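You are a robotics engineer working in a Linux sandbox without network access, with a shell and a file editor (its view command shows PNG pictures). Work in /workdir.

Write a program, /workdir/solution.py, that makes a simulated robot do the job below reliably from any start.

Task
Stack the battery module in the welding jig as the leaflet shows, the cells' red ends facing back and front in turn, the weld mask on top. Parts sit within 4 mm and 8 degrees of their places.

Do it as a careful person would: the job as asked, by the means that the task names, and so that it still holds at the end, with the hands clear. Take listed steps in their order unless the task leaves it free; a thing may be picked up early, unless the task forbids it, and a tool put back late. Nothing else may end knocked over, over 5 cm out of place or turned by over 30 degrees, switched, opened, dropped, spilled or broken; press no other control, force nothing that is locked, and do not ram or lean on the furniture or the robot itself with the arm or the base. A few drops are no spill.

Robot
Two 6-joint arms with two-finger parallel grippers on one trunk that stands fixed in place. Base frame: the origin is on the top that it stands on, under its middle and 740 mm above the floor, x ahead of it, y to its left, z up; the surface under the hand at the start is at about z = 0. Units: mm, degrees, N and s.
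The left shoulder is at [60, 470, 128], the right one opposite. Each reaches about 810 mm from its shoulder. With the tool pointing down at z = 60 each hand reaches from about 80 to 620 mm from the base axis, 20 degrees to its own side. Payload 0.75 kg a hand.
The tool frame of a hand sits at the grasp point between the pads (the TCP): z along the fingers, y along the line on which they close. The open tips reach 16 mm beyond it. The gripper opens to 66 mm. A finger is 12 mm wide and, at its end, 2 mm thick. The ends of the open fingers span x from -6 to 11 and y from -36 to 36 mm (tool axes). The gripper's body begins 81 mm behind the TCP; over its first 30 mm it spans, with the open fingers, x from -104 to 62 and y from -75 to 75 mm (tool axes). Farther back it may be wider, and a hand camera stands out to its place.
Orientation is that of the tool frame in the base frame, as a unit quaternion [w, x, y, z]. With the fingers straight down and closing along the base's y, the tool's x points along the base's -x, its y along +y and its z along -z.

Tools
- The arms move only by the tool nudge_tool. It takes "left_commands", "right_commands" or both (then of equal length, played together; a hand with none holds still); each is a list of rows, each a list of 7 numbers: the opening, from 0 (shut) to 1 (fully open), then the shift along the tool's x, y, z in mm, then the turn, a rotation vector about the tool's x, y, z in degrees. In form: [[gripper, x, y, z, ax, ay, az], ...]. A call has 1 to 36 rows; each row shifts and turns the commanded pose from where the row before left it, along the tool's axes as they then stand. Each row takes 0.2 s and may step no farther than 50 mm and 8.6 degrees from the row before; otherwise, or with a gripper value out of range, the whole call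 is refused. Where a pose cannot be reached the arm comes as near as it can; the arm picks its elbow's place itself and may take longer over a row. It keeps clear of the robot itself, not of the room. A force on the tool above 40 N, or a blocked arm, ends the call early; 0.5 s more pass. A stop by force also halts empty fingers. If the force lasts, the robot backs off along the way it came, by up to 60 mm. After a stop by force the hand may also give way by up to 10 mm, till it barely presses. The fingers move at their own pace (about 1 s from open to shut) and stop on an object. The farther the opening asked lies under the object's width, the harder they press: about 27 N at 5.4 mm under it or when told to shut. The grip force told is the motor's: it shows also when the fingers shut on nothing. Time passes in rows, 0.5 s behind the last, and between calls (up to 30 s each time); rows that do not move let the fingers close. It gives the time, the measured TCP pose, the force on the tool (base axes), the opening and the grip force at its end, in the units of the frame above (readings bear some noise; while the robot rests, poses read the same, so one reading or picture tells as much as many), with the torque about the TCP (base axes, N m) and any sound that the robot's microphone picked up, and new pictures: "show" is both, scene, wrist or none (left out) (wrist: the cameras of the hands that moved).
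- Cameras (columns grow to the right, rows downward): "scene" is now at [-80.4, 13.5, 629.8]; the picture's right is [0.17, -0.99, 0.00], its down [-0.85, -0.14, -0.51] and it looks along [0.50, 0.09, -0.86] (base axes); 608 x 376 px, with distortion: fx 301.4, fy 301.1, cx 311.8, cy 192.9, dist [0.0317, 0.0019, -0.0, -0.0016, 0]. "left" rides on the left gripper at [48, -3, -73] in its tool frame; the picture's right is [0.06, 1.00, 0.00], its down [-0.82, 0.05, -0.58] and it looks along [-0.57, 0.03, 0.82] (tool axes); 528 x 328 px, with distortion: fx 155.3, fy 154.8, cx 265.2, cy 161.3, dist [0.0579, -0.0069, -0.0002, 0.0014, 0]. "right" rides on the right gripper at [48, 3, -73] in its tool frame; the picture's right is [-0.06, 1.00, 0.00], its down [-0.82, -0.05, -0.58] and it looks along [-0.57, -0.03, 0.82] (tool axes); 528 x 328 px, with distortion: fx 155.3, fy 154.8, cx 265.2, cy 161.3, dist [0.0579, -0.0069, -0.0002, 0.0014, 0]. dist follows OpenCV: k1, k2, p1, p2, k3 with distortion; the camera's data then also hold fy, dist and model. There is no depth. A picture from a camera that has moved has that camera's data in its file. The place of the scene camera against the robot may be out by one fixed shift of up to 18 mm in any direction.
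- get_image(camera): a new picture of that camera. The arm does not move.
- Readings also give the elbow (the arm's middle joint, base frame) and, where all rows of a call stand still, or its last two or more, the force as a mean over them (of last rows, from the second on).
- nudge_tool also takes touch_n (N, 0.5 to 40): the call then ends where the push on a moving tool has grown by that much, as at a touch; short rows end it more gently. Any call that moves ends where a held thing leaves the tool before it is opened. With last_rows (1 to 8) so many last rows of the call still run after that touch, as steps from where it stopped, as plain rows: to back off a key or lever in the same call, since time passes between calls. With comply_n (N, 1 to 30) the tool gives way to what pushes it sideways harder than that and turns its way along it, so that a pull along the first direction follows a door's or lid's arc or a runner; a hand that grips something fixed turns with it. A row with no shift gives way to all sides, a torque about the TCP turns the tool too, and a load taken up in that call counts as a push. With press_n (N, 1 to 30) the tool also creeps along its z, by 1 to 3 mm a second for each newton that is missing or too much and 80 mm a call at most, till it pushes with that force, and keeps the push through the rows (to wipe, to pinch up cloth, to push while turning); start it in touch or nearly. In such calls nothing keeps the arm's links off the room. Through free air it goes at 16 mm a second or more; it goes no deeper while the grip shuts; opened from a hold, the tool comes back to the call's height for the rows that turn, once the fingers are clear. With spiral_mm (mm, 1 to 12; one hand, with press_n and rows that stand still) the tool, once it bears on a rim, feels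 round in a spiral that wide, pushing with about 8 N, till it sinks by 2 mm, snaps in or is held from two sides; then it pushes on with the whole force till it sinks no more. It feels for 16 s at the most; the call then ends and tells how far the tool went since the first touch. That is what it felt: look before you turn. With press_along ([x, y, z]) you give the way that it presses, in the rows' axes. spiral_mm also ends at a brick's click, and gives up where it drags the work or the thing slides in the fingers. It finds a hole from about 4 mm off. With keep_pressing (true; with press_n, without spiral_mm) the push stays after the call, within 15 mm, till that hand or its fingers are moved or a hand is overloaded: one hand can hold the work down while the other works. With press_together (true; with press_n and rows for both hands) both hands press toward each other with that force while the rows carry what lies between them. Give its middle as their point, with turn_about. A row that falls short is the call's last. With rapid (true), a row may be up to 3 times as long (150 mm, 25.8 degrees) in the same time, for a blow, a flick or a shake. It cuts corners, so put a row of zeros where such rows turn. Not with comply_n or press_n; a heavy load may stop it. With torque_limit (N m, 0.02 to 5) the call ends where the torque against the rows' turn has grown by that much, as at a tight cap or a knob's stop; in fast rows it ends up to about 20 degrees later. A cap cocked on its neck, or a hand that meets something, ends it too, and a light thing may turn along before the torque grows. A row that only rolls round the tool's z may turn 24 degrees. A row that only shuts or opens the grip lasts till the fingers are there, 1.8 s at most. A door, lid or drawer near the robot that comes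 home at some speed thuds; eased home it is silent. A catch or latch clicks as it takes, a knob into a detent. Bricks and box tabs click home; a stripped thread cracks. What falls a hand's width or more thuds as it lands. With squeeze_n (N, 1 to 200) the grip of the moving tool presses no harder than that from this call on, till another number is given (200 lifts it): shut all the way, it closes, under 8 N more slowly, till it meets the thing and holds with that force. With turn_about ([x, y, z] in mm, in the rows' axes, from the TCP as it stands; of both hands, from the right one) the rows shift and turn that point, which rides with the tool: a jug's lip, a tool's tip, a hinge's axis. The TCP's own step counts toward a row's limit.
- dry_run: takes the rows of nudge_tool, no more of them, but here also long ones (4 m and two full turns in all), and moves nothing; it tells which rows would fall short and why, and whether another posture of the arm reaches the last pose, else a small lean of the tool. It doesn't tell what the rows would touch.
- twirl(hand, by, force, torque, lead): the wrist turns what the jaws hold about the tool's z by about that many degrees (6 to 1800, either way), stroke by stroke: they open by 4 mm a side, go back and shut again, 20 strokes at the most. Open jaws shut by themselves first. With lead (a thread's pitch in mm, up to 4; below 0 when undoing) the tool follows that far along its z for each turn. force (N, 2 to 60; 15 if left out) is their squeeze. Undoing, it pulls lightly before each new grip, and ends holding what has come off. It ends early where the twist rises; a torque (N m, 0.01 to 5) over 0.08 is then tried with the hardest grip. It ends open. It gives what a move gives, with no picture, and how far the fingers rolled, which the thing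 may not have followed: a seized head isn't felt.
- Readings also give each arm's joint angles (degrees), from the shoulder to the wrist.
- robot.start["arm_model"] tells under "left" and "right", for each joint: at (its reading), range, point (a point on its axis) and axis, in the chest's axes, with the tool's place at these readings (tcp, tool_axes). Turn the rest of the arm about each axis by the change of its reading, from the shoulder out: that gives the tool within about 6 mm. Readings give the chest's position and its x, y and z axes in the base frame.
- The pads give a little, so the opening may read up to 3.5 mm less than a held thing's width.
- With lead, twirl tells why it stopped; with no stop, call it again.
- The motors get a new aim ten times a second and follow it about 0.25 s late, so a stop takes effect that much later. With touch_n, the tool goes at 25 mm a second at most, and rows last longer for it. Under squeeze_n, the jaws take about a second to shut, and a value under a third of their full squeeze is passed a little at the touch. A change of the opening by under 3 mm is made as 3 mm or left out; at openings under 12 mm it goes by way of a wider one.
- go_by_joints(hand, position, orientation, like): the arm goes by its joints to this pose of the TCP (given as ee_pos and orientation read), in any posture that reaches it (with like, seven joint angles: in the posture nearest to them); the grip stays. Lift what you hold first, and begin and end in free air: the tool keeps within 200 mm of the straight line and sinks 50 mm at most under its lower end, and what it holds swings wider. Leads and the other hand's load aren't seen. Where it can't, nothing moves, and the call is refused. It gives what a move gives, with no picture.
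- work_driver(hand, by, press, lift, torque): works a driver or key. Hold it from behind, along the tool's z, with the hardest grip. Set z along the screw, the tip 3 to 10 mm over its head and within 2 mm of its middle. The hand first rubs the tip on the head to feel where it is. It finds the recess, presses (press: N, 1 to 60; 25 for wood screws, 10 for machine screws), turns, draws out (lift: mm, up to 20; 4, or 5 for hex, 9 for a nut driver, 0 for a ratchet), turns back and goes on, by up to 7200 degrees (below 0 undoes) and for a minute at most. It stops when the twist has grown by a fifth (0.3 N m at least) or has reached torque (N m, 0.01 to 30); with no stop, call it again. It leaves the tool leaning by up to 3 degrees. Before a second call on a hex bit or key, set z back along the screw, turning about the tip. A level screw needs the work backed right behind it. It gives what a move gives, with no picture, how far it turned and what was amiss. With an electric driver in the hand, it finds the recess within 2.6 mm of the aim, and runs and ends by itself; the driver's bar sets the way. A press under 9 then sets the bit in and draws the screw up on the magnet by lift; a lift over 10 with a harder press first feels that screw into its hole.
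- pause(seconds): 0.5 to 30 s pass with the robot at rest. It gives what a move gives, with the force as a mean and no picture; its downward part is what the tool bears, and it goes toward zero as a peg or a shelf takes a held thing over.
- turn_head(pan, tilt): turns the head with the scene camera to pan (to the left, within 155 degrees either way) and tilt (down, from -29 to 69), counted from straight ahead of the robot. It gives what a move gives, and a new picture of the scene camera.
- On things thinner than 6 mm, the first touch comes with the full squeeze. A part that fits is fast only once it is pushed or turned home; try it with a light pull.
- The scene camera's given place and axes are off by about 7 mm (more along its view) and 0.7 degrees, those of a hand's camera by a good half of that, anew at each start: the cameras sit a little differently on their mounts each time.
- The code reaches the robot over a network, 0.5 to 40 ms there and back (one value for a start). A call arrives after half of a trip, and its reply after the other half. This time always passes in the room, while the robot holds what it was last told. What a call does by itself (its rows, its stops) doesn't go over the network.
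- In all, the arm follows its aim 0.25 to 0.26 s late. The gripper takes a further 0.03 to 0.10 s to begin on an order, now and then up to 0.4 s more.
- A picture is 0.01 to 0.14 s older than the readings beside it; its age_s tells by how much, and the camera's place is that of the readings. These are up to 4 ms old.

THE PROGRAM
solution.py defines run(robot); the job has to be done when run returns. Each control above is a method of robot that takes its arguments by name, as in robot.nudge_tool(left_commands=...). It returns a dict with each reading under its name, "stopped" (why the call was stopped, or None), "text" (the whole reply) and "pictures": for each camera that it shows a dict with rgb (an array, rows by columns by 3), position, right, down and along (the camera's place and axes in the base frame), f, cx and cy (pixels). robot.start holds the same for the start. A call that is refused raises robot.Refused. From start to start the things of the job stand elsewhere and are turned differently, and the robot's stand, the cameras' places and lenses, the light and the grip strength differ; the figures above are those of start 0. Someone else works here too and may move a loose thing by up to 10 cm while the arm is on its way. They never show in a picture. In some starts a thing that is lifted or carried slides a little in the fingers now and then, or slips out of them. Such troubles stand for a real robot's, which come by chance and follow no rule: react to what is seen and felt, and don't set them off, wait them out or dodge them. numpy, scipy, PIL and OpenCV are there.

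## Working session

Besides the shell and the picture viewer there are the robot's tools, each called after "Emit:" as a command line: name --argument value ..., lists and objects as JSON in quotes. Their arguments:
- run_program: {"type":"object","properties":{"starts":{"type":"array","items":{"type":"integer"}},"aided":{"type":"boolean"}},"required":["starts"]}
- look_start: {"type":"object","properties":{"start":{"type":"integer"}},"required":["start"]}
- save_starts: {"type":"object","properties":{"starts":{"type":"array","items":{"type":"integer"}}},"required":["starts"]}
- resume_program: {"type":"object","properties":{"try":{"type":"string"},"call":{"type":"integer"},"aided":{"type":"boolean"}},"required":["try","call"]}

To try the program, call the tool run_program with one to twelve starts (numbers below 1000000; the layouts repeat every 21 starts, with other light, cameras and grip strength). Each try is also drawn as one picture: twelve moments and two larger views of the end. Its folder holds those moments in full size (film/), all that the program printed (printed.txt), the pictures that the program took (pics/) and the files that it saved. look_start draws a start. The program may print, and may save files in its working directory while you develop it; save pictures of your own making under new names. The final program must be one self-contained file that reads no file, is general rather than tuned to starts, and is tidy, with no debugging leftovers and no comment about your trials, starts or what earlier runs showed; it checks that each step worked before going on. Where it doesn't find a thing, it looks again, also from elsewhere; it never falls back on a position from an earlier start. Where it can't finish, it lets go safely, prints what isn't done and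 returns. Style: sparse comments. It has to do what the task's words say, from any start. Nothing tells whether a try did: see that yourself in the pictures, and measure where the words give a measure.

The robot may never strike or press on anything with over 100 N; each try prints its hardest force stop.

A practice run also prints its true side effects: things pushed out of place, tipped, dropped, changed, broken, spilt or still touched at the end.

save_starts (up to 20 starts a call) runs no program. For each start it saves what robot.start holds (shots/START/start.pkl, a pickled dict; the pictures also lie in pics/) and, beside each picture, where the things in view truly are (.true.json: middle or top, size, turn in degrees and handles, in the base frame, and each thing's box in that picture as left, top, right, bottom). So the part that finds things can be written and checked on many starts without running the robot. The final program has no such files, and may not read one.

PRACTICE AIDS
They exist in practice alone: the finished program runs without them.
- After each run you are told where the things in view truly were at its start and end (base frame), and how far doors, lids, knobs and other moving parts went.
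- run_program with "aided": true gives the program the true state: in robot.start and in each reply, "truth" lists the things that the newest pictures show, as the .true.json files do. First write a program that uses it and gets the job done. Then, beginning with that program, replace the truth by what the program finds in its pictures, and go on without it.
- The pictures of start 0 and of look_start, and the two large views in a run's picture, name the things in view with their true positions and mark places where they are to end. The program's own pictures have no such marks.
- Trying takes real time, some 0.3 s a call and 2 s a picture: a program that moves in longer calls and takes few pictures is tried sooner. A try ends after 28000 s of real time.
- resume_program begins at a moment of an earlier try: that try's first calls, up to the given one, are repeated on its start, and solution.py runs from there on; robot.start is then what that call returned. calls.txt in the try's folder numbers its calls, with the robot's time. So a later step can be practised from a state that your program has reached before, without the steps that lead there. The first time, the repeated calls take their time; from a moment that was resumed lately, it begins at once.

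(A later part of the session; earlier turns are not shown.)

```bash
cd /workdir; cat src/i_job.py
```

```text
# ---------------------------------------------------------------- the job

class Place:
    """Where a part is to be put: its pose in the base, and the rims it passes on the way down.

    A rim is its height over the seat and the edges of the part's underside that may be tipped in first."""

    def __init__(self, base, T, rims=()):
        self.base, self.T, self.rims = base, T, rims
        self.height = rims[0][0] if rims else 0


class Setting:
    """Putting down the part that an arm holds."""

    def __init__(self, job, arm, place, turn):
        self.job, self.world, self.arm, self.thing, self.place = job, job.world, arm, arm.held, place
        self.turn = pose(R=place.T[:3, :3]) @ pose(yaw=turn)

    def seat(self):
        return self.job.seat(self.place) @ pose(R=self.place.T[:3, :3].T)

    def tool(self, height=0, motion=np.eye(4)):
        return self.seat() @ raised(motion, height) @ self.turn @ inv(self.world.belief[self.thing])

    def point(self, edge=(0, 0, 0)):
        return apply(self.world.belief[self.thing] @ inv(self.turn), edge)

    def height(self):
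        return (inv(self.seat()) @ self.world.where(self.thing))[2, 3]

    def highest(self):
        """How far the highest corner of the underside is over its seat."""
        foot = self.thing.shape.foot
        return (apply(inv(self.seat()) @ self.world.where(self.thing), foot) - apply(self.turn, foot))[:, 2].max()

    def look(self):
        view = self.arm.look()
        self.job.check_held(self.arm, view, exact=bool(self.place.base))
        if self.place.base:
            self.world.see(view, self.place.base, .35)

    def come_over(self):
        """Brings the part level over its place; again, if it has swung in the fingers on the way."""
        for _ in range(3):
            heights = self.place.height + np.arange(22 + self.thing.shape.foot.max() // 8, 8, -4)
            height = next((h for h in heights if self.arm.joints_for(self.tool(h + 4)) is not None), heights[-1])
            self.job.go(self.arm, self.tool(height))
            self.look()
            if tilt_of(self.world.where(self.thing) @ inv(self.seat() @ self.turn)) < 7:
                return

    def hover(self, height):
        self.arm.move(self.tool(height), 8)
        self.arm.touching = False
        self.look()

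    def peck(self, rim, shift):
        """Hovers just over the rim and dips."""
        for _ in range(2):
            ready = self.arm.settle(self.tool(rim + 2.5, pose(shift)), self.point(), across=.55, turn=.7, tries=6)
            if ready:
                break
        note('  peck', ready, self.arm.miss(self.tool(rim + 2.5), self.point()))  #dev
        self.arm.plunge(self.height() - rim + 6, self.point())

    def tip_in(self, rim, edge):
        """Dips one edge in, slides it against its wall, and rights the part on the way down."""
        edge = np.array(edge, float)
        way = edge / norm(edge)

        def tool(tilt, offset, depth):
            R = rot(np.cross([0, 0, 1], way) * tilt * np.degrees(2 / norm(edge)))
            return self.tool(rim - depth, pose(edge + offset * way, R) @ pose(-edge))

        path = [tool(*step) for step in ((1, -3, -3), (1, -3, 2), (1, 2.5, 2.2), (.6, 2.5, 5), (0, 2, 10), (0, 0, 14))]
        if any(self.arm.joints_for(T, self.arm.q) is None for T in path):
            return self.peck(rim, (0, 0, 0))
        self.arm.move(path[0], 6)
        self.arm.settle(path[0], self.point(edge), across=1.5, height=2, turn=1.5, tries=3)
        self.arm.settle(path[1], self.point(edge), across=1.5, height=.8, turn=1.5, tries=3)
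        note('  tipped', self.arm.miss(path[1], self.point(edge)))  #dev
        self.arm.travel(self.arm.line(path[1], path[2]), 3)
        self.arm.touching = True
        note('  slid', self.arm.miss(path[1], self.point(edge)))  #dev
        self.arm.travel([q for a, b in zip(path[2:], path[3:]) for q in self.arm.line(a, b)], 4)

    def enter(self, rim, edges):
        shifts = [(0, 0, 0)] * 3 + [(0, .7, 0), (0, -.7, 0), (.7, 0, 0), (-.7, 0, 0), (0, 1.3, 0), (0, -1.3, 0), (0, 0, 0)]
        for attempt, shift in enumerate(shifts):
            self.hover(rim + 6)
            if edges and attempt % 3 < 2:
                self.tip_in(rim, edges[attempt % len(edges)])
            else:
                self.peck(rim, shift)
            if self.height() < rim - 2:
                self.look()
            note('entry', rim, attempt, self.height() - rim, self.highest() - rim, self.arm.miss(self.tool(self.height()), self.point()))  #dev
            if self.highest() < rim - 1.5:
                return
        raise Trouble(f'the {self.thing.kind} does not go in')

    def sink(self):
        """Goes down to the seat by stages, and gives up where the part catches."""
        for _ in range(6):
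            if self.height() > 12:
                goal = max(self.height() - 18, 4)
                self.arm.move(self.tool(goal), 6)
                miss = self.arm.miss(self.tool(goal), self.point())
                note('  sink', goal, miss)  #dev
                if miss[2] < -11 or norm(miss[:2]) > 7:
                    return False
        for attempt, shift in enumerate(((0, 0, 0), (0, 0, 0), (0, 2, 0), (0, -2, 0), (2, 0, 0), (-2, 0, 0))):
            if attempt:
                self.arm.move(self.tool(self.height() + 2), 4)
            self.arm.move(self.tool(-3 - min(attempt, 2), pose(shift)), 4)
            self.arm.touching = True
            self.look()
            note('seat', self.height(), self.highest(), self.arm.miss(self.tool(), self.point()))  #dev
            if self.highest() < (min(2.4 + .4 * attempt, 3.6) if self.place.base else 4.5 + attempt):
                return True
        return False

    def lower(self):
        for _ in range(3):
            for rim, edges in self.place.rims:
                self.enter(rim, edges)
            if self.sink():
                return self.arm.relax()
        raise Trouble(f'the {self.thing.kind} does not go down')


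class Job(Rig):

    # ---- planning

    def seat(self, place):
        return self.belief[place.base] @ place.T if place.base else place.T

    def access(self, arm, tool, rise, width, room, up=UP):
        """The cost of coming straight down to a pose of the tool."""
        if abs(tool[:3, 1] @ up) > .4 or tool[2, 2] > .1:
            return np.inf
        balls, q, cost, cramped = hand_balls(width), None, 0.0, False
        for T in (raised(tool, height, up) for height in (0, rise / 2, rise)):
            gap = room.clearance(T, balls)
            q = arm.joints_for(T, q) if gap >= 1.5 else None
            if q is None or q[2] < 20:
                return np.inf
            margin = np.minimum(q - arm.chain.low, arm.chain.high - q).min()
            cost = max(cost, max(0, 42 - q[2]) ** 2 / 60 + max(0, 8 - margin) / 2 + max(0, 5 - gap))
            cramped = cramped or self.cramped(arm, q)
        return cost + (self.squeeze(arm, tool, rise) if cramped else 0)

    @staticmethod
    def depth(thing, hold, up=UP):
        """How far the fingertips reach down a thing, with the tool at the pose `hold` in its frame."""
        return ((thing.shape.corners - apply(hold, TIPS)) @ up).max()

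    def takes(self, thing, start, skew=False):
        """Ways to take a thing at the pose `start`: cost, arm and grip."""
        fallen, ways = not upright(start), []
        room = Room(self.world, [thing], [(thing.shape, start)] if fallen else [])
        for grip, arm in itertools.product((g for g in thing.shape.grips if (bool(g.skew), g.rescue) == (skew, fallen)), self.arms):
            if skew and sum(way[0] < grip.cost + 8 for way in ways) > 4:
                break
            tool, up, own_up = grip.way_in(start)
            if up[2] > .6:
                cost = grip.cost + fallen * (tilt_of(tool @ pose(R=DOWN)) / 30) ** 2 + 4 * thing.tried.count((arm, grip))
                cost += self.access(arm, tool, self.depth(thing, grip.T, own_up) + grip.rise, grip.gap, room, up)
                ways += [(cost + norm(start[:2, 3] - arm.shoulder[:2]) / 100, arm, grip)] * int(cost < np.inf)
        return sorted(ways, key=lambda way: way[0])

    def plan(self, thing, takes, place):
        """The best of these ways to carry a thing to a place: cost, thing, arm, grip, and the turn of one that has no front."""
        room, best = Room(self.world, [thing]), (np.inf,)
        for cost, arm, grip in takes:
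            if cost > best[0] or grip.rescue and place.base and grip.lean > 20:
                continue
            for turn in range(0, 360, thing.shape.period):
                tool = self.seat(place) @ pose(yaw=turn) @ grip.T
                total = cost + self.access(arm, tool, place.height + 18, grip.release, room)
                if total < best[0]:
                    best = total, thing, arm, grip, turn
        return best

    def stops(self, thing, anywhere=False):
        """Places where one hand may leave a thing for the other, the best first."""
        world = self.world
        if thing.kind == 'plate':
            taken = [self.belief[t][1, 3] for t in world.known() if t.base is self.jig and t is not thing]
            free = sorted((y for y in SLOTS if all(abs(y - other) > 10 for other in taken)), key=lambda y: abs(y + self.belief[self.jig][1, 3]))
            yield from (Place(self.jig, pose([0, y, FLOOR]), [(WALL_TOP - FLOOR, ())]) for y in free)
            if not anywhere:
                return
        room, balls = Room(world, [thing]), shape_balls(thing.shape)
        spots = [(x, y) for x in range(60, 441, 20) for y in range(-160, 161, 20)]
        spots.sort(key=lambda p: np.hypot(p[0] - 60, abs(p[1]) + 470))
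        fallen = thing.holder.grip.rescue if thing.holder else not upright(world.where(thing))
        rests = thing.shape.rests[:3 if fallen else 1]
        for rest, (margin, stride) in itertools.product(rests, ((40, 1), (20, 3))):
            poses = (pose([x, y, 0], yaw=yaw) @ rest for x, y in spots[::stride] for yaw in range(0, thing.shape.period if upright(rest) else 360, 45))
            yield from itertools.islice((Place(None, T) for T in poses if room.clearance(T, balls, floor=False) >= margin), 80)

    def leads_on(self, thing, stop, place):
        """Whether a thing left at a stop can go on well: to its place, or if it lies there, towards standing up."""
        start = self.seat(stop)
        ways = self.takes(thing, start)
        return self.plan(thing, ways, place)[0] < 13 if upright(start) else any(grip.lean < tilt_of(start) - 35 for _, _, grip in ways)

    # ---- handling

    def sight(self, arm, thing, doubt, wide=None, need=None):
        """A hand's picture that shows a thing where it is expected."""
        world, view = self.world, arm.look()
        if not thing.base or world.see(view, thing.base, .28) or thing.base is self.jig:
            if world.see_either(view, thing, spread(doubt), spread(wide)) if wide else world.see(view, thing, need, spread(doubt)):
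                return view
        raise Missing(thing)

    def check_held(self, arm, view, exact=True):
        """Makes sure that the fingers still have their thing, and sees how it sits in them."""
        if arm.width < arm.grip.least:
            raise Trouble(f'the {arm.held.kind} slipped out')
        if not self.world.see_held(view, arm.held) and exact and arm.held.kind not in LINKS:
            raise Trouble(f'the {arm.held.kind} sits askew in the fingers')

    def pick(self, arm, thing, grip):
        note('carry', thing.kind, arm.hand, untwist(self.world.where(thing)), 'lean', grip.lean, grip.thick, grip.skew, grip.rescue)  #dev
        world = self.world
        _, up, own_up = grip.way_in(world.where(thing))
        depth = self.depth(thing, grip.T, own_up)
        loose = np.array([1, 1, 1, .5, .5, .5] if grip.rescue else [1, 1, .2, .05, .05, 1])

        def tool(height=0):
            return raised(grip.way_in(world.where(thing))[0], height, up)

        thing.tried.append((arm, grip))
        arm.opening = grip.gap
        self.go(arm, tool(depth + grip.rise))
        self.sight(arm, thing, 1.5 * loose, None if thing.base or grip.rescue else [6, 6, .3, .1, .1, 7])
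        arm.move(tool(depth + 8))
        view = self.sight(arm, thing, .3 * loose, need=thing.shape.need - .12)
        if world.turn_round(view, thing):
            raise Trouble(f'the {thing.kind} faces the other way')
        arm.settle(tool(depth + 5), across=1.2, height=2.5, turn=1.2)
        arm.move(tool(1), 8)
        arm.settle(tool(), across=.9, height=.9, turn=.8)
        note('grip miss', arm.miss(tool(), TIPS))  #dev
        thing.handled = True
        arm.set_opening(0)
        note('width', arm.width)  #dev
        if not grip.least < arm.width < grip.thick + 2 + grip.skew / 4:
            raise Trouble(f'the fingers did not get the {thing.kind}')
        rims = [(thing.base.shape.top - thing.base.shape.holds[2], ())] if thing.base and thing.base.shape.holds else ()
        home = thing.place or Place(thing.base, self.belief[thing] if grip.rescue else flat(self.belief[thing]), rims)
        miss = untwist(inv(PADS) @ inv(arm.tool()) @ world.where(thing) @ grip.approach @ PADS) * [1, 0, 1, 0, 1, 0]
        held = PADS @ twist(miss) @ inv(PADS) @ inv(grip.T)
        self.belief.set(thing, held, spread([1, .2, .8, .5 + grip.skew / 5, 1.5, .6 + grip.skew / 3], inv(held) @ PADS))
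        thing.holder, thing.base, arm.held, arm.grip = arm, None, thing, grip
        thing.haunts = [home]
        if not home.base and foot_gap(apply(home.T, shape_balls(thing.shape)[:, :3])).min() < 5:
            self.draw_out(arm)
            home.T = flat(world.where(thing) @ inv(home.T), 0) @ home.T
        arm.rise(min(35, depth + grip.rise))
        self.check_held(arm, arm.look())
        left = self.depth(thing, inv(self.belief[thing]), own_up)
        note('depth', depth, left)  #dev
        if left < .5 * depth:
            raise Trouble(f'the {thing.kind} hangs too low in the fingers')

    def draw_out(self, arm):
        """Draws a part out from under the foot of an arm, just clear of the table."""
        room, load = Room(self.world, [self.world.stand]), shape_balls(arm.held.shape, self.belief[arm.held])
        X = apply(arm.tool(), load[:, :3])
        start, ways = raised(arm.tool(), np.clip(24 - X[foot_gap(X) < max(foot_gap(X).min(), 0) + 5, 2].max(), 0, 10)), []
        for heading, distance, yaw in itertools.product(range(0, 360, 20), range(10, 101, 10), (0, -12, 12)):
            shift = distance * rot([0, 0, heading])[:, 0]
            path = [pose(start[:3, 3] + s * shift, rot([0, 0, s * yaw]) @ start[:3, :3]) for s in (.25, .5, .75, 1)]
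            gaps = [foot_gap(apply(T, load[:, :3])).min() for T in (start, *path)]
            if gaps[-1] > 12 and min(gaps) > gaps[0] - 1:
                toll = sum(max(0, 12 - room.clearance(T, load, floor=False)) ** 2 for T in path)
                ways.append((distance + 2 * abs(yaw) + toll, path[-1]))
        for _, goal in sorted(ways, key=lambda way: way[0]):
            if self.access(arm, goal, 35, arm.width, Room(self.world)) < 14:
                note('  draw', _, goal[:3, 3] - arm.tool()[:3, 3], yaw_of(goal @ inv(start)))  #dev
                arm.move(start, 4)
                return arm.travel(arm.line(start, goal), 6)

    def put(self, arm, place, turn=0):
        thing, setting = arm.held, Setting(self, arm, place, turn)
        note('put', thing.kind, bool(place.base), untwist(place.T))  #dev
        thing.haunts = [place, *thing.haunts[-1:]]
        setting.come_over()
        setting.lower()
        arm.set_opening(arm.grip.release)
        thing.holder, arm.held, thing.place = None, None, place
        sigmas = [.8, .8, 1.2, .7, .7, 1] if place.base else [2, 2, .5, .2, .2, 2 + arm.grip.skew / 3]
        self.world.locate(thing, place.T @ pose(yaw=turn), sigmas, place.base)
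        arm.rise(self.depth(thing, arm.grip.T, self.belief[thing][2, :3]) + 20)
        # What has been righted is looked at afresh, to be sure which way it faces.
        thing.lost = arm.grip.rescue and not place.base
        if not thing.lost:
            self.sight(arm, thing, [0] * 6, [2, 2, 4, 3, 3, 3])
        note('placed', thing.kind, untwist(inv(place.T @ pose(yaw=turn)) @ self.belief[thing]))  #dev

    def sits(self, thing, place):
        miss = untwist(inv(self.seat(place)) @ self.world.where(thing))
        return norm(miss[:3]) < 3 and np.hypot(norm(miss[3:5]), wrap(miss[5], thing.shape.period)) < 5

    def bring(self, things, place):
        """Carries one of the things to the place, or, where no hand can do so well, to a stop on the way."""
        world = self.world
        takes = {t: self.takes(t, world.where(t)) for t in things}
        direct = min((self.plan(t, takes[t], place) for t in things), key=lambda plan: plan[0])
        for thing in sorted(things, key=lambda t: takes[t][0][0] if takes[t] else np.inf) if direct[0] > 14 else ():
            ways = takes[thing]
            if not ways or ways[0][0] > 13:
                ways = sorted(ways + self.takes(thing, world.where(thing), skew=True), key=lambda way: way[0])
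            ways = [way for way in ways if way[0] < ways[0][0] + 10][:40]
            for stop in self.stops(thing) if ways else ():
                first = self.plan(thing, ways, stop)
                if first[0] < min(direct[0], ways[0][0] + 10) and self.leads_on(thing, stop, place):
                    _, _, arm, grip, _ = first
                    self.pick(arm, thing, grip)
                    self.set_down(arm, [stop], lambda other: self.leads_on(thing, other, place))
                    return thing.tried.clear()
        if direct[0] == np.inf:
            raise Trouble(f'no hand can bring the {things[0].kind} to its place')
        _, thing, arm, grip, turn = direct
        self.pick(arm, thing, grip)
        self.put(arm, place, turn)

    def set_down(self, arm, places, suits=lambda place: True, anywhere=False):
        """Puts what an arm holds in one of these places, or at another stop."""
        thing, room, tries = arm.held, Room(self.world), 0
        for place, turn in itertools.product([*places, *self.stops(thing, anywhere)], range(0, 360, thing.shape.period)):
            if tries > (2 if place.base else 5):
                continue
            if self.access(arm, Setting(self, arm, place, turn).tool(), place.height + 22, arm.grip.release, room) < 14 and suits(place):
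                try:
                    return self.put(arm, place, turn)
                except Trouble:
                    tries += 1
                    self.back_off(arm)
                    if not arm.held:
                        raise
        raise Trouble(f'the {thing.kind} cannot be put down')

    def unload(self, arm, anywhere=False):
        """Puts what an arm holds back where it was, or elsewhere."""
        try:
            if arm.held:
                self.set_down(arm, arm.held.haunts[-1:], anywhere=anywhere)
        except Trouble:
            if not arm.held or arm.held.kind == 'plate' and not anywhere:
                raise
            self.shed(arm)

    def shed(self, arm):
        """Lets go of a load that cannot be held level, after lowering it so that the table turns it back."""
        thing, room = arm.held, Room(self.world)
        swing = rotvec((self.belief[thing] @ arm.grip.T)[:3, :3])[1]
        height = 25 + thing.shape.foot.max() * abs(np.sin(swing * RAD))
        for stop in self.stops(thing, anywhere=True):
            tool = stop.T @ inv(swung(-swing) @ self.belief[thing])
            if not stop.base and self.access(arm, tool, height, arm.grip.release, room) < 14:
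                note('shed', thing.kind, swing, untwist(stop.T))  #dev
                self.go(arm, raised(tool, height))
                with contextlib.suppress(Trouble):
                    arm.move(raised(tool, -2), 5)
                arm.relax()
                arm.set_opening(arm.grip.release)
                self.lose(arm)
                return self.back_off(arm)
        raise Trouble(f'the {thing.kind} cannot be put down')

    def lose(self, arm):
        thing, T = arm.held, self.world.where(arm.held)
        thing.holder = arm.held = thing.place = None
        self.world.locate(thing, T, ROUGH)
        thing.lost = True

    def back_off(self, arm):
        """Lifts a hand straight up, till it and its load are clear."""
        arm.relax()
        if arm.held and arm.width < arm.grip.least:
            self.lose(arm)
        if not arm.held and arm.opening == 0:
            arm.set_opening(min(OPEN, arm.width + 10))
        balls = hand_balls(max(arm.width, arm.opening))
        if arm.held:
            balls = np.concatenate([balls, shape_balls(arm.held.shape, self.belief[arm.held])])
        for _ in range(8):
            if Room(self.world).clearance(arm.tool(), balls) > 12 or arm.rise(20) < 10:
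                break

    def recover(self, trouble):
        for arm in self.arms:
            if not arm.parked:
                self.back_off(arm)
            self.unload(arm)
        if isinstance(trouble, Missing):
            thing, base = trouble.thing, trouble.thing.base
            if base and base.shape.holds:
                view = self.close_view(self.world.where(base)[:3, 3], (240, 280, 320))
                if not (view and self.world.see(view, base, doubt=spread([3, 3, 0, 0, 0, 2]))):
                    thing = base
            if base and thing is not base:
                thing.haunts.insert(0, thing.place or Place(base, self.belief[thing]))
            thing.lost = True

    def refind(self, thing):
        """Looks for a lost thing in the places where it may have settled, then everywhere."""
        world, last = self.world, self.world.where(thing)[:3, 3]
        for place in (p for p in thing.haunts if p.base and norm(self.seat(p)[:2, 3] - last[:2]) < 60):
            view = self.close_view(apply(self.seat(place), [0, 0, thing.shape.top]), (150, 180, 210, 250))
            if view:
                world.see(view, place.base, .35)
                world.locate(thing, place.T, [3, 3, 3, 2, 2, 3], place.base)
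                thing.lost, thing.place = not world.see(view, thing), place
                if not thing.lost:
                    return
        thing.haunts, thing.place = [], None
        self.search([thing], last if last.any() else None)

    def fill(self, kind, place):
        world, failures, pending = self.world, 0, None
        for _ in range(16):
            try:
                if pending:
                    self.recover(pending)
                    pending = None
                wanted = [t for t in world.things if t.kind == kind and not t.done]
                for thing in world.things:
                    if thing.lost and (thing.shape.holds and any(t.base is thing for t in wanted) or thing in wanted and thing.haunts):
                        self.refind(thing)
                if not any(t in world.known() for t in wanted):
                    self.refind(wanted[0])
                things = [t for t in wanted if t in world.known()]
                if not things:
                    raise Trouble(f'no {kind} was found')
                there = [t for t in things if t.place is place]
                if there and self.sits(there[0], place):
                    there[0].done = True
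                    return
                self.bring(there or things, place)
            except Trouble as trouble:
                note('TROUBLE', trouble)  #dev
                failures, pending = failures + 1, trouble
                if failures > 6:
                    raise
        raise Trouble(f'the {kind} does not sit right')

    def steps(self):
        def at(x, y, z, rims, yaw=0):
            return Place(self.jig, pose([x, y, z], yaw=yaw), rims)

        def cell(k):
            top = (108, [(0, np.sign(BAYS[k]) * 14, 0)]) if k in (0, 5) else (102, [(0, 14, 0), (0, -14, 0)])
            return at(0, BAYS[k], FLOOR, [top, (WALL_TOP - FLOOR, [(28, 0, 0), (-28, 0, 0)])], 180 * (k % 2))

        def link(x, y):
            return at(x, y, FLOOR + 113.2, [(6.8, ())])

        side = np.sign(self.belief[next(t for t in self.world.things if t.kind == 'rack')][1, 3])
        return [*(('plate', at(0, y, FLOOR, [(WALL_TOP - FLOOR, ())])) for y in SLOTS * -side),
                *(('cell', cell(k)) for k in (0, 2, 4, 1, 3, 5)),
                ('carrier', at(0, 0, FLOOR + 108.6, [(39.4, ())])),
                *(('link', link(STUD_X, y)) for y in SLOTS[::2]),
                *(('link', link(-STUD_X, y)) for y in SLOTS[1::2]),
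                ('black link', link(-STUD_X, 3 * PITCH)), ('red link', link(-STUD_X, -3 * PITCH)),
                ('mask', at(0, 0, FLOOR + 115.2, [(16.4, ())]))]

    def work(self):
        self.survey()
        self.todo = self.steps()
        self.finish()

    def finish(self):
        while self.todo:
            checkpoint(self)  #dev
            self.fill(*self.todo[0])
            self.todo.pop(0)

    def withdraw(self):
        """Leaves both hands empty and clear."""
        for arm in self.arms:
            for step in (self.back_off, lambda arm: self.unload(arm, anywhere=True), self.back_off, self.park):
                try:
                    if not arm.parked:
                        step(arm)
                except Trouble as trouble:
                    print(f'While withdrawing, {trouble}.')


def run(robot):
    job = Job(robot)
    try:
        job.work()
    except Trouble as trouble:
        left = ', '.join(kind for kind, _ in job.todo) or 'all parts'
        print(f'Stopped because {trouble}. Not placed: {left}.')
    job.withdraw()
```

```bash
cd /workdir; cat src/h_rig.py; cat src/f_arm.py
```

```text
# ---------------------------------------------------------------- moving about and finding things

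class Rig:
    """The robot in its surroundings."""

    def __init__(self, robot):
        self.robot = robot
        self.world = World(robot)
        self.belief, self.arms = self.world.belief, self.world.arms
        self.body, self.tested = Room(self.world), {}
        self.jig, self.todo = None, []

    def cramped(self, arm, q):
        return q[2] > 136 or self.body.clearance(arm.chain.fk(q), WIDE_HAND, floor=False) < 35

    def barred(self, arm, joints):
        """Which of these joint positions the robot would refuse as too near its own body."""
        return arm.refused(joints) if any(self.cramped(arm, q) for q in joints) else np.zeros(len(joints), bool)

    def squeeze(self, arm, tool, rise):
        """The cost of how near the robot's own body is on the way down to a pose of the tool."""
        key = (arm.hand, *np.round(tool[:3, 3] / 3), *np.round(tool[:3, :2].ravel() * 20), rise // 3)
        if key not in self.tested:
            self.clear_for(arm)
            way = min((np.r_[body - tool[:2, 3], 0] for body in (0, arm.shoulder[:2])), key=norm)
            joints = [arm.joints_for(pose(nearer * way / norm(way)) @ raised(tool, h)) for nearer in (2, 8) for h in (rise, rise / 2, 0)]
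            joints = list(itertools.takewhile(lambda q: q is not None, joints))
            free = np.argmax([*arm.refused(joints), True]) if joints else 0
            self.tested[key] = 1 if free == 6 else 6 if free >= 3 else np.inf
        return self.tested[key]

    def clearance(self, arm):
        """The least gap round a hand and its load, as a function of the tool's pose."""
        room = Room(self.world)
        if not arm.held:
            balls = hand_balls(max(arm.width, arm.opening))
            return lambda T: room.clearance(T, balls)
        load = shape_balls(arm.held.shape, self.belief[arm.held])
        balls = np.concatenate([hand_balls(arm.width), load])
        return lambda T: min(room.clearance(T, balls), foot_gap(apply(T, load[:, :3])).min())

    def drive(self, arm, T):
        q = arm.joints_for(T)
        if q is None:
            raise Trouble('a pose is out of reach')
        arm.travel(route(arm, q, self.clearance(arm), lambda joints: self.barred(arm, joints)))

    def park(self, arm):
        if not arm.parked:
            self.drive(arm, pose([330, arm.shoulder[1], 320], rot([0, -10, 0]) @ DOWN))
            arm.parked = True

    def clear_for(self, arm):
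        for other in self.arms:
            if other is not arm:
                self.park(other)

    def go(self, arm, T):
        self.clear_for(arm)
        arm.parked = False
        self.drive(arm, T)

    def vantage(self, arm, point, heading, slant, distances, margin=35):
        """A pose in free air from which the hand's camera sees the point, or None."""
        clearance, turn = self.clearance(arm), rot([0, 0, heading])
        for distance in distances:
            for lean in (slant - 10, slant - 20, slant):
                T = pose(point + turn @ rot([0, -slant, 0]) @ [0, 0, distance], turn @ rot([0, -lean, 0]) @ DOWN)
                T = T @ pose(-MOUNT[arm.hand][:3, 3])
                q = arm.joints_for(T)
                if q is not None and q[2] > 25 and clearance(T) > margin and not self.cramped(arm, q):
                    return T

    def overview(self, pan=0.0, tilt=58.0):
        for arm in self.arms:
            self.park(arm)
        view = self.world.head.look(pan, tilt)
        if self.jig:
            self.world.see(view, self.jig, .25)
        return view

    def close_view(self, point, distances, unlike=()):
        """A hand's picture of a point on the table, from another side than the views `unlike`, or None."""
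        around = apply(pose(point), [(x, y, 3) for x in (-20, 20) for y in (-20, 20)])
        ways = []
        for arm in (a for a in self.arms if not a.held):
            way = point[:2] - arm.shoulder[:2]
            for turn in (0, 45, -45, 90, -90, 140, -140):
                for slant in (0, -15, 15, 30, 45):
                    T = self.vantage(arm, point, np.degrees(np.arctan2(way[1], way[0])) + turn, slant, distances, 25)
                    if T is not None:
                        eye = apply(T, MOUNT[arm.hand][:3, 3])
                        hidden = sum(blocked(apply(inv(B), eye), apply(inv(B), around), t.shape.boxes).sum()
                                     for t in self.world.known() for B in [self.world.where(t)])
                        alike = sum(max(0, .8 - norm(unit(eye - point) - unit(view.T[:3, 3] - point))) for view in unlike)
                        ways.append((norm(eye - point) + 60 * hidden + 500 * alike + abs(turn) / 6 + abs(slant) / 2 + norm(way) / 20, arm, T))
                if ways and min(w[0] for w in ways) < distances[0] + 45:
                    break
        if not ways:
            return None
        _, arm, T = min(ways, key=lambda w: w[0])
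        self.go(arm, T)
        return arm.look()

    def landmark(self, kind, xs, ys, sigmas):
        """Finds a thing by its outline with the head, from any of these rough places; returns it and the picture."""
        for pan, tilt in ((0, 58), (10, 50), (-10, 66), (-10, 45)):
            view = self.overview(pan, tilt)
            guesses = [inv(view.T) @ pose([x, y, 0]) for x in xs for y in ys]
            fit = hunt(view, SHAPES[kind], guesses, spread([13, 13, 4, .5, .5, sigmas[5]]))
            note(kind, fit.score, fit.seen, untwist(view.T @ fit.T))  #dev
            if fit and fit.score > .33:
                thing = self.world.add(kind, flat(view.T @ fit.T, 0), sigmas)
                self.world.see(view, thing, .25)
                return thing, view
        raise Trouble(f'the {kind} was not found')

    def survey(self):
        world = self.world
        for arm in self.arms:
            world.see_fingers(arm.view(self.robot.start['pictures'][arm.hand]))
        across = range(-120, 121, 60)
        self.jig, _ = self.landmark('jig', range(140, 321, 60), across, [15, 15, .3, .05, .05, 2.5])
        self.landmark('leaflet', range(380, 621, 60), across, [15, 15, 2, .3, .3, 3])
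        table, view = self.landmark('table', range(560, 861, 60), across, [15, 15, 2, .2, .2, 1.5])
        x, y = self.belief[table][:2, 3]
        world.area = (-60, x - 25, y - TABLE_HALF + 22, y + TABLE_HALF - 22)
        for kind in ('tray', 'rack', 'carrier', 'mask'):
            thing = world.add(kind)
            if thing.shape.holds:
                part, spots, z = thing.shape.holds
                for x, y in spots:
                    world.add(part, pose([x, y, z]), [1.2, 1.2, .5, .7, .7, 1.5], thing)
            score, T = sweep(view, thing.shape.marks, world.area, range(0, thing.shape.period, 4))[0]
            note('sweep', kind, score, untwist(T))  #dev
            if score > .25:
                world.locate(thing, T, ROUGH)
                world.see(view, thing, .3)
        for kind in ('link',) * 4 + LINKS:
            world.add(kind)
        for arm in self.arms:
            self.calibrate(arm)
        self.search([t for t in world.things if t.lost and t.kind not in LINKS])
        self.search([t for t in world.things if t.lost], limit=3)

    def calibrate(self, arm):
        """Learns the errors of an arm's joints from views of the jig."""
        side, seen = np.sign(arm.shoulder[1]), 0
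        for heading, slant in ((-80, 38), (-140, 28), (-60, 12), (0, 35), (60, 5)):
            point = apply(self.belief[self.jig], [0, side * 50, 50])
            T = self.vantage(arm, point, side * heading, slant, (250, 280, 310))
            if T is not None:
                self.go(arm, T)
                seen += self.world.see(arm.look(), self.jig)
        note('offsets', arm.hand, seen, self.belief[arm.offset], untwist(self.belief[self.jig]))  #dev
        if not seen:
            raise Trouble(f'the {arm.hand} hand does not see the jig')

    def views(self, near):
        """Pictures to search in: of the place `near`, from the head, then from the hands all over the table."""
        if near is not None:
            yield self.close_view(np.r_[near[:2], 0], (240, 280))
        yield self.overview()
        jig = self.belief[self.jig][:2, 3]
        behind = [self.world.where(t)[:2, 3] * (1 + 130 / norm(self.world.where(t)[:2, 3])) for t in self.world.known() if t.shape.holds]
        for point in [jig + [125, 70], jig + [125, -70], *behind, *((x, y) for y in (-480, -240, 0, 240, 480) for x in (520, 300, 80))]:
            if Room(self.world).clearance(pose([*point, 10]), np.zeros((1, 4)), floor=False) > 0:
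                yield self.close_view(np.r_[point, 0], (230, 270, 320))
        yield self.overview(15, 50)
        yield self.overview(-15, 50)

    def search(self, things, near=None, limit=None):
        """Looks till these things are all known."""
        world, tried = self.world, []
        views = itertools.islice(self.views(near), limit)
        while any(t.lost for t in things):
            view = next(views, False)
            if view is False:
                return
            kinds = {t.kind: t for t in things if t.lost and view}
            leads = [(score, kind, T) for kind, t in kinds.items() for score, T in world.leads(view, t, count=7 if kind == 'link' else 2)]
            note('leads', *(f'{k} {s:.2f} {T[:2, 3]}' for s, k, T in leads if s > .1))  #dev
            for score, kind, T in sorted(leads, key=lambda lead: -lead[0]):
                thing = next((t for t in things if t.lost and t.kind == kind), None)
                taken = [world.where(t)[:2, 3] for t in world.known() if t.kind in LINKS] + [p for k, p in tried if k == kind]
                if thing and score > .22 and all(norm(T[:2, 3] - p) > 25 for p in taken):
                    tried.append((kind, T[:2, 3]))
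                    self.inspect(thing, T)

    def inspect(self, thing, T):
        """Follows up a lead with close views."""
        world, views = self.world, []
        point = apply(T, thing.shape.middle) if thing.shape.skin else T[:3, 3]
        area = np.repeat(point[:2], 2) + np.tile([-1, 1], 2) * (110 if thing.shape.skin else 40)
        for _ in range(3 if thing.shape.skin else 1 + thing.handled):
            view = self.close_view(point, (150, 180, 210, 250) if thing.kind in LINKS else (220, 250, 280, 320), views)
            leads = [T for score, T in world.leads(view, thing, tuple(area), 2) if score > .15] if view else ()
            if not leads and not views or not view:
                break
            views.append(view)
            if not thing.shape.skin and any(world.confirm(view, thing, T) for T in leads):
                return
        if thing.shape.skin and len(views) > 1:
            score, T = world.tumble(views, thing, tuple(area))
            world.locate(thing, T, np.zeros(6))
            self.belief.loosen(thing, spread([3, 3, 3, 3, 3, 3], pose(thing.shape.middle)))
            views.sort(key=lambda view: -world.match(view, thing)[1].evidence())
            thing.lost = score < .25 or not [view for view in views if world.see(view, thing)]
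            note('  tumble', score, thing.lost, apply(self.belief[thing], thing.shape.middle), self.belief[thing][2, :3])  #dev


# ---------------------------------------------------------------- arms and head

MOUNT = {'left': pose([48, -3, -72.5], rot([-28.0, -26.4, 83.63])), 'right': pose([48, 3, -73], rot([-26.85, -28.5, 90.22]))}
SLACK = spread([.5, .5, .6, .2, .2, .15])
OPEN = 66.0
BAND = np.array([.27, .75, .2, .1, .08, .28])
SAG = np.array([0, .18, 0, 0, 0, 0])
FINGER_OUTLINE = np.array([[10, 1.5, 15.9], [10, 0, 16.6], [-.2, -.6, 15], [-22.6, 5.5, -51.5], [-22, 70, -55],
                           [20, 70, -45], [21.5, 36, -35], [19.8, 23.4, -34.4]])


class Trouble(Exception):
    """A step did not go as planned."""


class Unreached(Trouble):
    """The arm stopped short of its goal without touching anything."""


class Missing(Trouble):
    def __init__(self, thing):
        super().__init__(f'the {thing.kind} is not where it should be')
        self.thing = thing


def finger_shape(width):
    s = Shape(2.0)
    for e in (-1, 1):
        for a, b, out, step in (((10, 1.5, 15.9), (18.4, 20.1, -26.8), (1, 0, 0), 2), ((8, -.1, 16.3), (1.8, -.4, 15.3), (0, 0, 1), 1),
                                ((.6, -.4, 16.1), (-20.3, 4.9, -44.8), (-1, 0, 0), 2), ((6.2, 7.4, -55.2), (17.9, 7.65, -55.1), (0, 0, 1), 1),
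                                ((12.4, 6.3, -43.9), (20.2, 7.3, -52.3), (-1, 0, 0), 1), ((8.5, 5.5, -29.9), (11.2, 5.9, -41.6), (-1, 0, 0), 1)):
            a, b = ((np.array(p) + [0, width / 2, 0]) * [1, e, 1] for p in (a, b))
            s.line(a, b, out, DARK, trim=1, step=step)
    return s.done()


def hand_balls(width):
    """Fingers, cameras, body and wrist as balls (x, y, z, radius) in the tool's frame."""
    balls = [(x, e * (width / 2 + y), 16 - u, 0) for u in range(0, 53, 4) for e in (-1, 1)
             for x in np.linspace(-.335 * u, 10 + .195 * u, 3) for y in np.linspace(.09 * u, 2 + .43 * u, 2 + u // 20)]
    balls += [(x, e * (width / 2 + 17), z, 12) for x in (-12, 10) for z in (-48, -62, -76) for e in (-1, 1)]
    balls += [(x, y, z, r) for x, z, r in ((52, -78, 16), (-99, -132, 23)) for y in (-12, 12)]
    balls += [(x, y, z, 13) for x in np.linspace(-91, 49, 8) for y in np.linspace(-62, 62, 7) for z in (-94, -112)]
    balls += [(x, y, -135, 22) for x in (-18, 18) for y in (-85, -60, 60, 85)]
    return np.array(balls + [(0, 0, -150, 55), (0, 0, -205, 50)], float)


WIDE_HAND = hand_balls(OPEN)


class Arm:
    """An arm with its camera. Its poses are the readings, corrected by what the camera has shown."""

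    def __init__(self, robot, hand, belief):
        self.robot, self.hand, self.belief = robot, hand, belief
        self.chain = Chain(robot.start['arm_model'][hand], np.array(robot.start['chest position'], float))
        self.shoulder = self.chain.point[1]
        self.offset, self.flex, self.slack, self.mount = ((hand, k) for k in ('offset', 'flex', 'slack', 'mount'))
        belief.set(self.mount, MOUNT[hand], spread([2.5, 2.5, 4, .3, .3, .3]))
        belief.set(self.offset, np.zeros(6), spread([1, 1, 1.3, 2.2, 2, 2.2]))
        belief.set(self.flex, np.array([0, 0, 0, .3, .4, .4]), spread([0, .04, .08, .3, .3, .3]))
        belief.set(self.slack, np.zeros(6), SLACK)
        self.read(robot.start)
        self.pictured, self.opening, self.parked, self.touching = self.q, OPEN, False, False
        self.held = self.grip = None
        # A sliding joint trails its command by its band of friction, on the side it came from.
        self.band, self.side, self.command = BAND.copy(), np.zeros(6), self.q

    def read(self, reply):
        w, x, y, z = reply[self.hand + '_orientation']
        T = pose(reply[self.hand + '_ee_pos'], Rotation.from_quat([x, y, z, w]).as_matrix())
        q = np.array(reply[self.hand + '_joint angles'], float)[JOINTS]
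        T[:3, :3] = rigid(T[:3, :3] + self.chain.fk(q)[:3, :3])
        fine = self.chain.solve(T, q)
        self.q = q if fine is None else fine
        self.width = reply[self.hand + '_gripper_width']

    def error(self, q):
        return self.belief[self.offset] + self.belief[self.flex] * self.chain.torque(q)

    def tool(self, q=None):
        q = self.q if q is None else q
        return self.chain.fk(q + self.error(q)) @ twist(self.belief[self.slack])

    def joints_for(self, T, near=None):
        q = self.chain.ik(T @ inv(twist(self.belief[self.slack])), near)
        if q is not None:
            q = q - self.error(q - self.belief[self.offset])
            return q if (q > self.chain.low - 1).all() and (q < self.chain.high + 1).all() and q[2] > 13 else None

    def view(self, pic):
        view = View(pic)
        view.call = len(CALLS)  #dev
        view.source, view.q, view.width, view.mount = self, self.q, self.width, self.belief[self.mount]
        way = untwist(inv(self.chain.fk(self.pictured)) @ self.chain.fk(self.q))
        self.belief.fade(self.slack, np.exp(-norm(way[:3]) / 250 - norm(way[3:]) / 90 - .01), SLACK)
        self.pictured = self.q
        for e in (-1, 1):
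            X = (FINGER_OUTLINE + [0, self.width / 2, 0]) * [1, e, 1]
            X = np.concatenate([np.linspace(a, b, 12) for a, b in zip(X, np.roll(X, -1, 0))])
            uv = view.project(apply(inv(view.mount), X))
            cv2.fillPoly(view.hidden, [np.round(uv).astype(np.int32)], 1)
        view.hidden = cv2.dilate(view.hidden, np.ones((5, 5)))
        view.hidden[int(view.c[1] + .3 * view.f[1]):] = 1
        view.T = self.camera(view)[0]
        return view

    def camera(self, view):
        """The camera's pose, and how it hangs on the estimated errors."""
        J = self.chain.jacobian(view.q + self.error(view.q))[1]
        A = adjoint(inv(self.belief[self.mount]))
        return self.tool(view.q) @ self.belief[self.mount], [
            (self.offset, A @ J), (self.flex, A @ J * self.chain.torque(view.q)), (self.slack, A), (self.mount, np.eye(6))]

    def rows(self, commands):
        poses = [self.chain.fk(q) for q in (self.command, *commands)]
        return [[self.opening / OPEN, *map(float, untwist(inv(a) @ b))] for a, b in zip(poses, poses[1:])]

    def refused(self, joints):
        """Which of these joint positions the robot would stop short of."""
        rows = self.rows([*np.linspace(self.command, joints[0], 5)[1:], *joints])
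        try:
            short = re.search(r'fall short: row ([\d, ]+)', self.robot.dry_run(**{self.hand + '_commands': rows})['text'])
        except self.robot.Refused:
            short = None
        return np.isin(np.arange(len(joints)) + 5, [int(n) for n in re.findall(r'\d+', short[1])] if short else [])

    def send(self, commands, **options):
        parts = [int(max(norm(row[1:4]) / 45, norm(row[4:]) / 7.8)) + 2 for row in self.rows(commands)]
        commands = [q for a, b, n in zip((self.command, *commands), commands, parts) for q in np.linspace(a, b, n)[1:]]
        rows = self.rows(commands)
        for i in range(0, len(rows), 36):
            try:
                reply = self.robot.nudge_tool(**{self.hand + '_commands': rows[i:i + 36]}, **options)
            except self.robot.Refused as refusal:
                raise Trouble(f'a move was refused: {refusal}')
            self.read(reply)
            self.command = commands[min(i + 36, len(rows)) - 1]
            note_arm(self)  #dev
            why = reply['stopped'] or next((key for key in reply if 'out of reach' in key), None)
            if why:
                self.command, self.side, self.touching = self.q, np.zeros(6), False
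                raise (Trouble if reply['stopped'] else Unreached)(f'the {self.hand} arm stopped: {why}')
        return reply

    def look(self):
        return self.view(self.send([self.command], show='wrist')['pictures'][self.hand])

    def set_opening(self, opening):
        self.opening = opening
        self.send([self.command] * 2)

    def aim(self):
        return self.command - self.side * self.band

    def follow(self, path):
        """Moves through joint positions, a row for each, leading each joint by its friction."""
        commands, last = [], self.aim()
        for q in path:
            moved = np.abs(q - last) > .04
            self.side, last = np.where(moved, np.sign(q - last), self.side), np.where(moved, q, last)
            commands.append(q + self.side * self.band)
        self.send(commands)

    def rebase(self):
        """In free air, what lies between command and arm is sag; moves then count from where the arm is."""
        if not self.touching:
            self.command = self.q + self.side * self.band

    def travel(self, nodes, speed=30.0):
        """Moves through the nodes at up to `speed` mm a row, starting and ending gently."""
        self.rebase()
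        fine = [self.aim()]
        for q in nodes:
            fine += list(np.linspace(fine[-1], q, int(np.abs(q - fine[-1]).max() / 2) + 2)[1:])
        fine, poses = np.array(fine), [self.chain.fk(q) for q in fine]
        steps = np.array([untwist(inv(a) @ b) for a, b in zip(poses, poses[1:])])
        rows = np.r_[0, np.cumsum(np.maximum(norm(steps[:, :3], 1) / speed, norm(steps[:, 3:], 1) / (.2 * speed)) + 1e-9)]
        pace = np.ones(1)
        while pace.sum() < rows[-1]:
            k = np.arange(len(pace) + 1)
            pace = np.minimum(1, np.minimum(.3 + .35 * k, .15 + .3 * k[::-1]))
        at = np.cumsum(pace) / pace.sum() * rows[-1]
        path = np.array([np.interp(at, rows, column) for column in fine.T]).T
        self.follow([q - SAG * (self.chain.torque(q) - self.chain.torque(fine[0])) for q in path])

    def line(self, start, goal):
        """Joint positions along the straight line between two poses."""
        shift, turn = goal[:3, 3] - start[:3, 3], rotvec(goal[:3, :3] @ start[:3, :3].T)
        nodes = [self.q]
        for s in np.linspace(0, 1, int(norm(shift) / 8 + norm(turn) / 4) + 2)[1:]:
            nodes.append(self.joints_for(pose(start[:3, 3] + s * shift, rot(s * turn) @ start[:3, :3]), nodes[-1]))
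            if nodes[-1] is None:
                raise Unreached('a pose is out of reach')
        return nodes[1:]

    def move(self, goal, speed=14.0):
        self.travel(self.line(self.tool(self.aim() if self.touching else self.q), goal), speed)

    def rise(self, height):
        """Goes straight up, or as far as the arm reaches; returns how far."""
        here = self.tool()
        for h in np.arange(height, 1, -3):
            if self.joints_for(raised(here, h), self.q) is not None:
                with contextlib.suppress(Unreached):
                    self.move(raised(here, h), 8)
                break
        return self.tool()[2, 3] - here[2, 3]

    def miss(self, goal, point):
        here = self.tool()
        return np.r_[apply(goal, point) - apply(here, point), rotvec(goal[:3, :3] @ here[:3, :3].T)]

    def effect(self, point):
        """How the joints shift a point of the tool and turn it, in the base's axes."""
        T, J = self.chain.jacobian(self.q + self.error(self.q))
        return np.kron(np.eye(2), T[:3, :3]) @ adjoint(pose(-np.asarray(point))) @ J

    def settle(self, goal, point=TIPS, across=.6, height=1.2, turn=.7, tries=8):
        """Brings a point of the tool to its place in the goal pose, always coming down on it with the shoulder."""
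        limit = np.array([across, across, height, turn, turn, turn])
        self.rebase()
        for attempt in range(tries):
            miss, J = self.miss(goal, point) / limit, self.effect(point) / limit[:, None]
            note('    try', attempt, miss * limit)  #dev
            if np.abs(miss).max() < 1:
                return True
            best = np.inf
            for used in ([1, 2, 4], [0, 1, 2, 4], [1, 2, 4, 5], [0, 1, 2, 4, 5], [0, 1, 2, 3, 4, 5], [0], [5], [0, 5], [0, 3, 5]):
                dq = np.zeros(6)
                dq[used] = np.linalg.lstsq(J[:, used], miss, rcond=None)[0]
                cost = (np.maximum(np.abs(miss - J @ dq) - .5, 0) ** 2).sum() + .03 * len(used) + .1 * (3 in used)
                if cost < best:
                    best, step = cost, dq * (.7 if attempt else 1)
            before, side, aim = self.q, self.side, self.aim() + step
            hop = np.array([0, .55, 0, 0, 0, 0]) if step[1] and step[1] < .4 else 0
            self.follow([aim - hop] * 2 + [aim - hop / 2, aim] if np.any(hop) else np.linspace(self.aim(), aim, 3)[1:])
            self.band += .15 * (step - self.q + before) * self.side * (self.side * side < 0) * [1, 1, 0, 0, 0, 1]
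            self.band = np.clip(self.band, .5 * BAND, 1.5 * BAND)
        return np.abs(self.miss(goal, point) / limit).max() < 1

    def plunge(self, depth, point):
        """A short, quick move straight down, with no joint turning back."""
        J = self.effect(point)
        step = np.linalg.solve(J, [0, 0, -depth, 0, 0, 0])
        least = .035 * depth
        if step[1] < least:
            step[:] = 0
            step[1] = least
            step[[2, 4]] = np.linalg.lstsq(J[:3, [2, 4]], [0, 0, -depth] - least * J[:3, 1], rcond=None)[0]
        self.touching = True
        self.follow([self.aim() + step])

    def relax(self):
        """Takes the command back to where the arm is, so that it presses on nothing."""
        self.side, self.touching = np.zeros(6), False
        self.send(np.linspace(self.command, self.q, 4)[1:])


class Head:
    def __init__(self, robot, belief):
        self.robot, self.belief = robot, belief

    def look(self, pan=0.0, tilt=58.0):
        view = View(self.robot.turn_head(pan=pan, tilt=tilt)['pictures']['scene'])
        self.belief.set(self, view.T, spread([10, 10, 12, .6, .6, .6]))
        view.source = self
        view.call = len(CALLS)  #dev
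        return view

    def camera(self, view):
        return self.belief[self], [(self, np.eye(6))]
```

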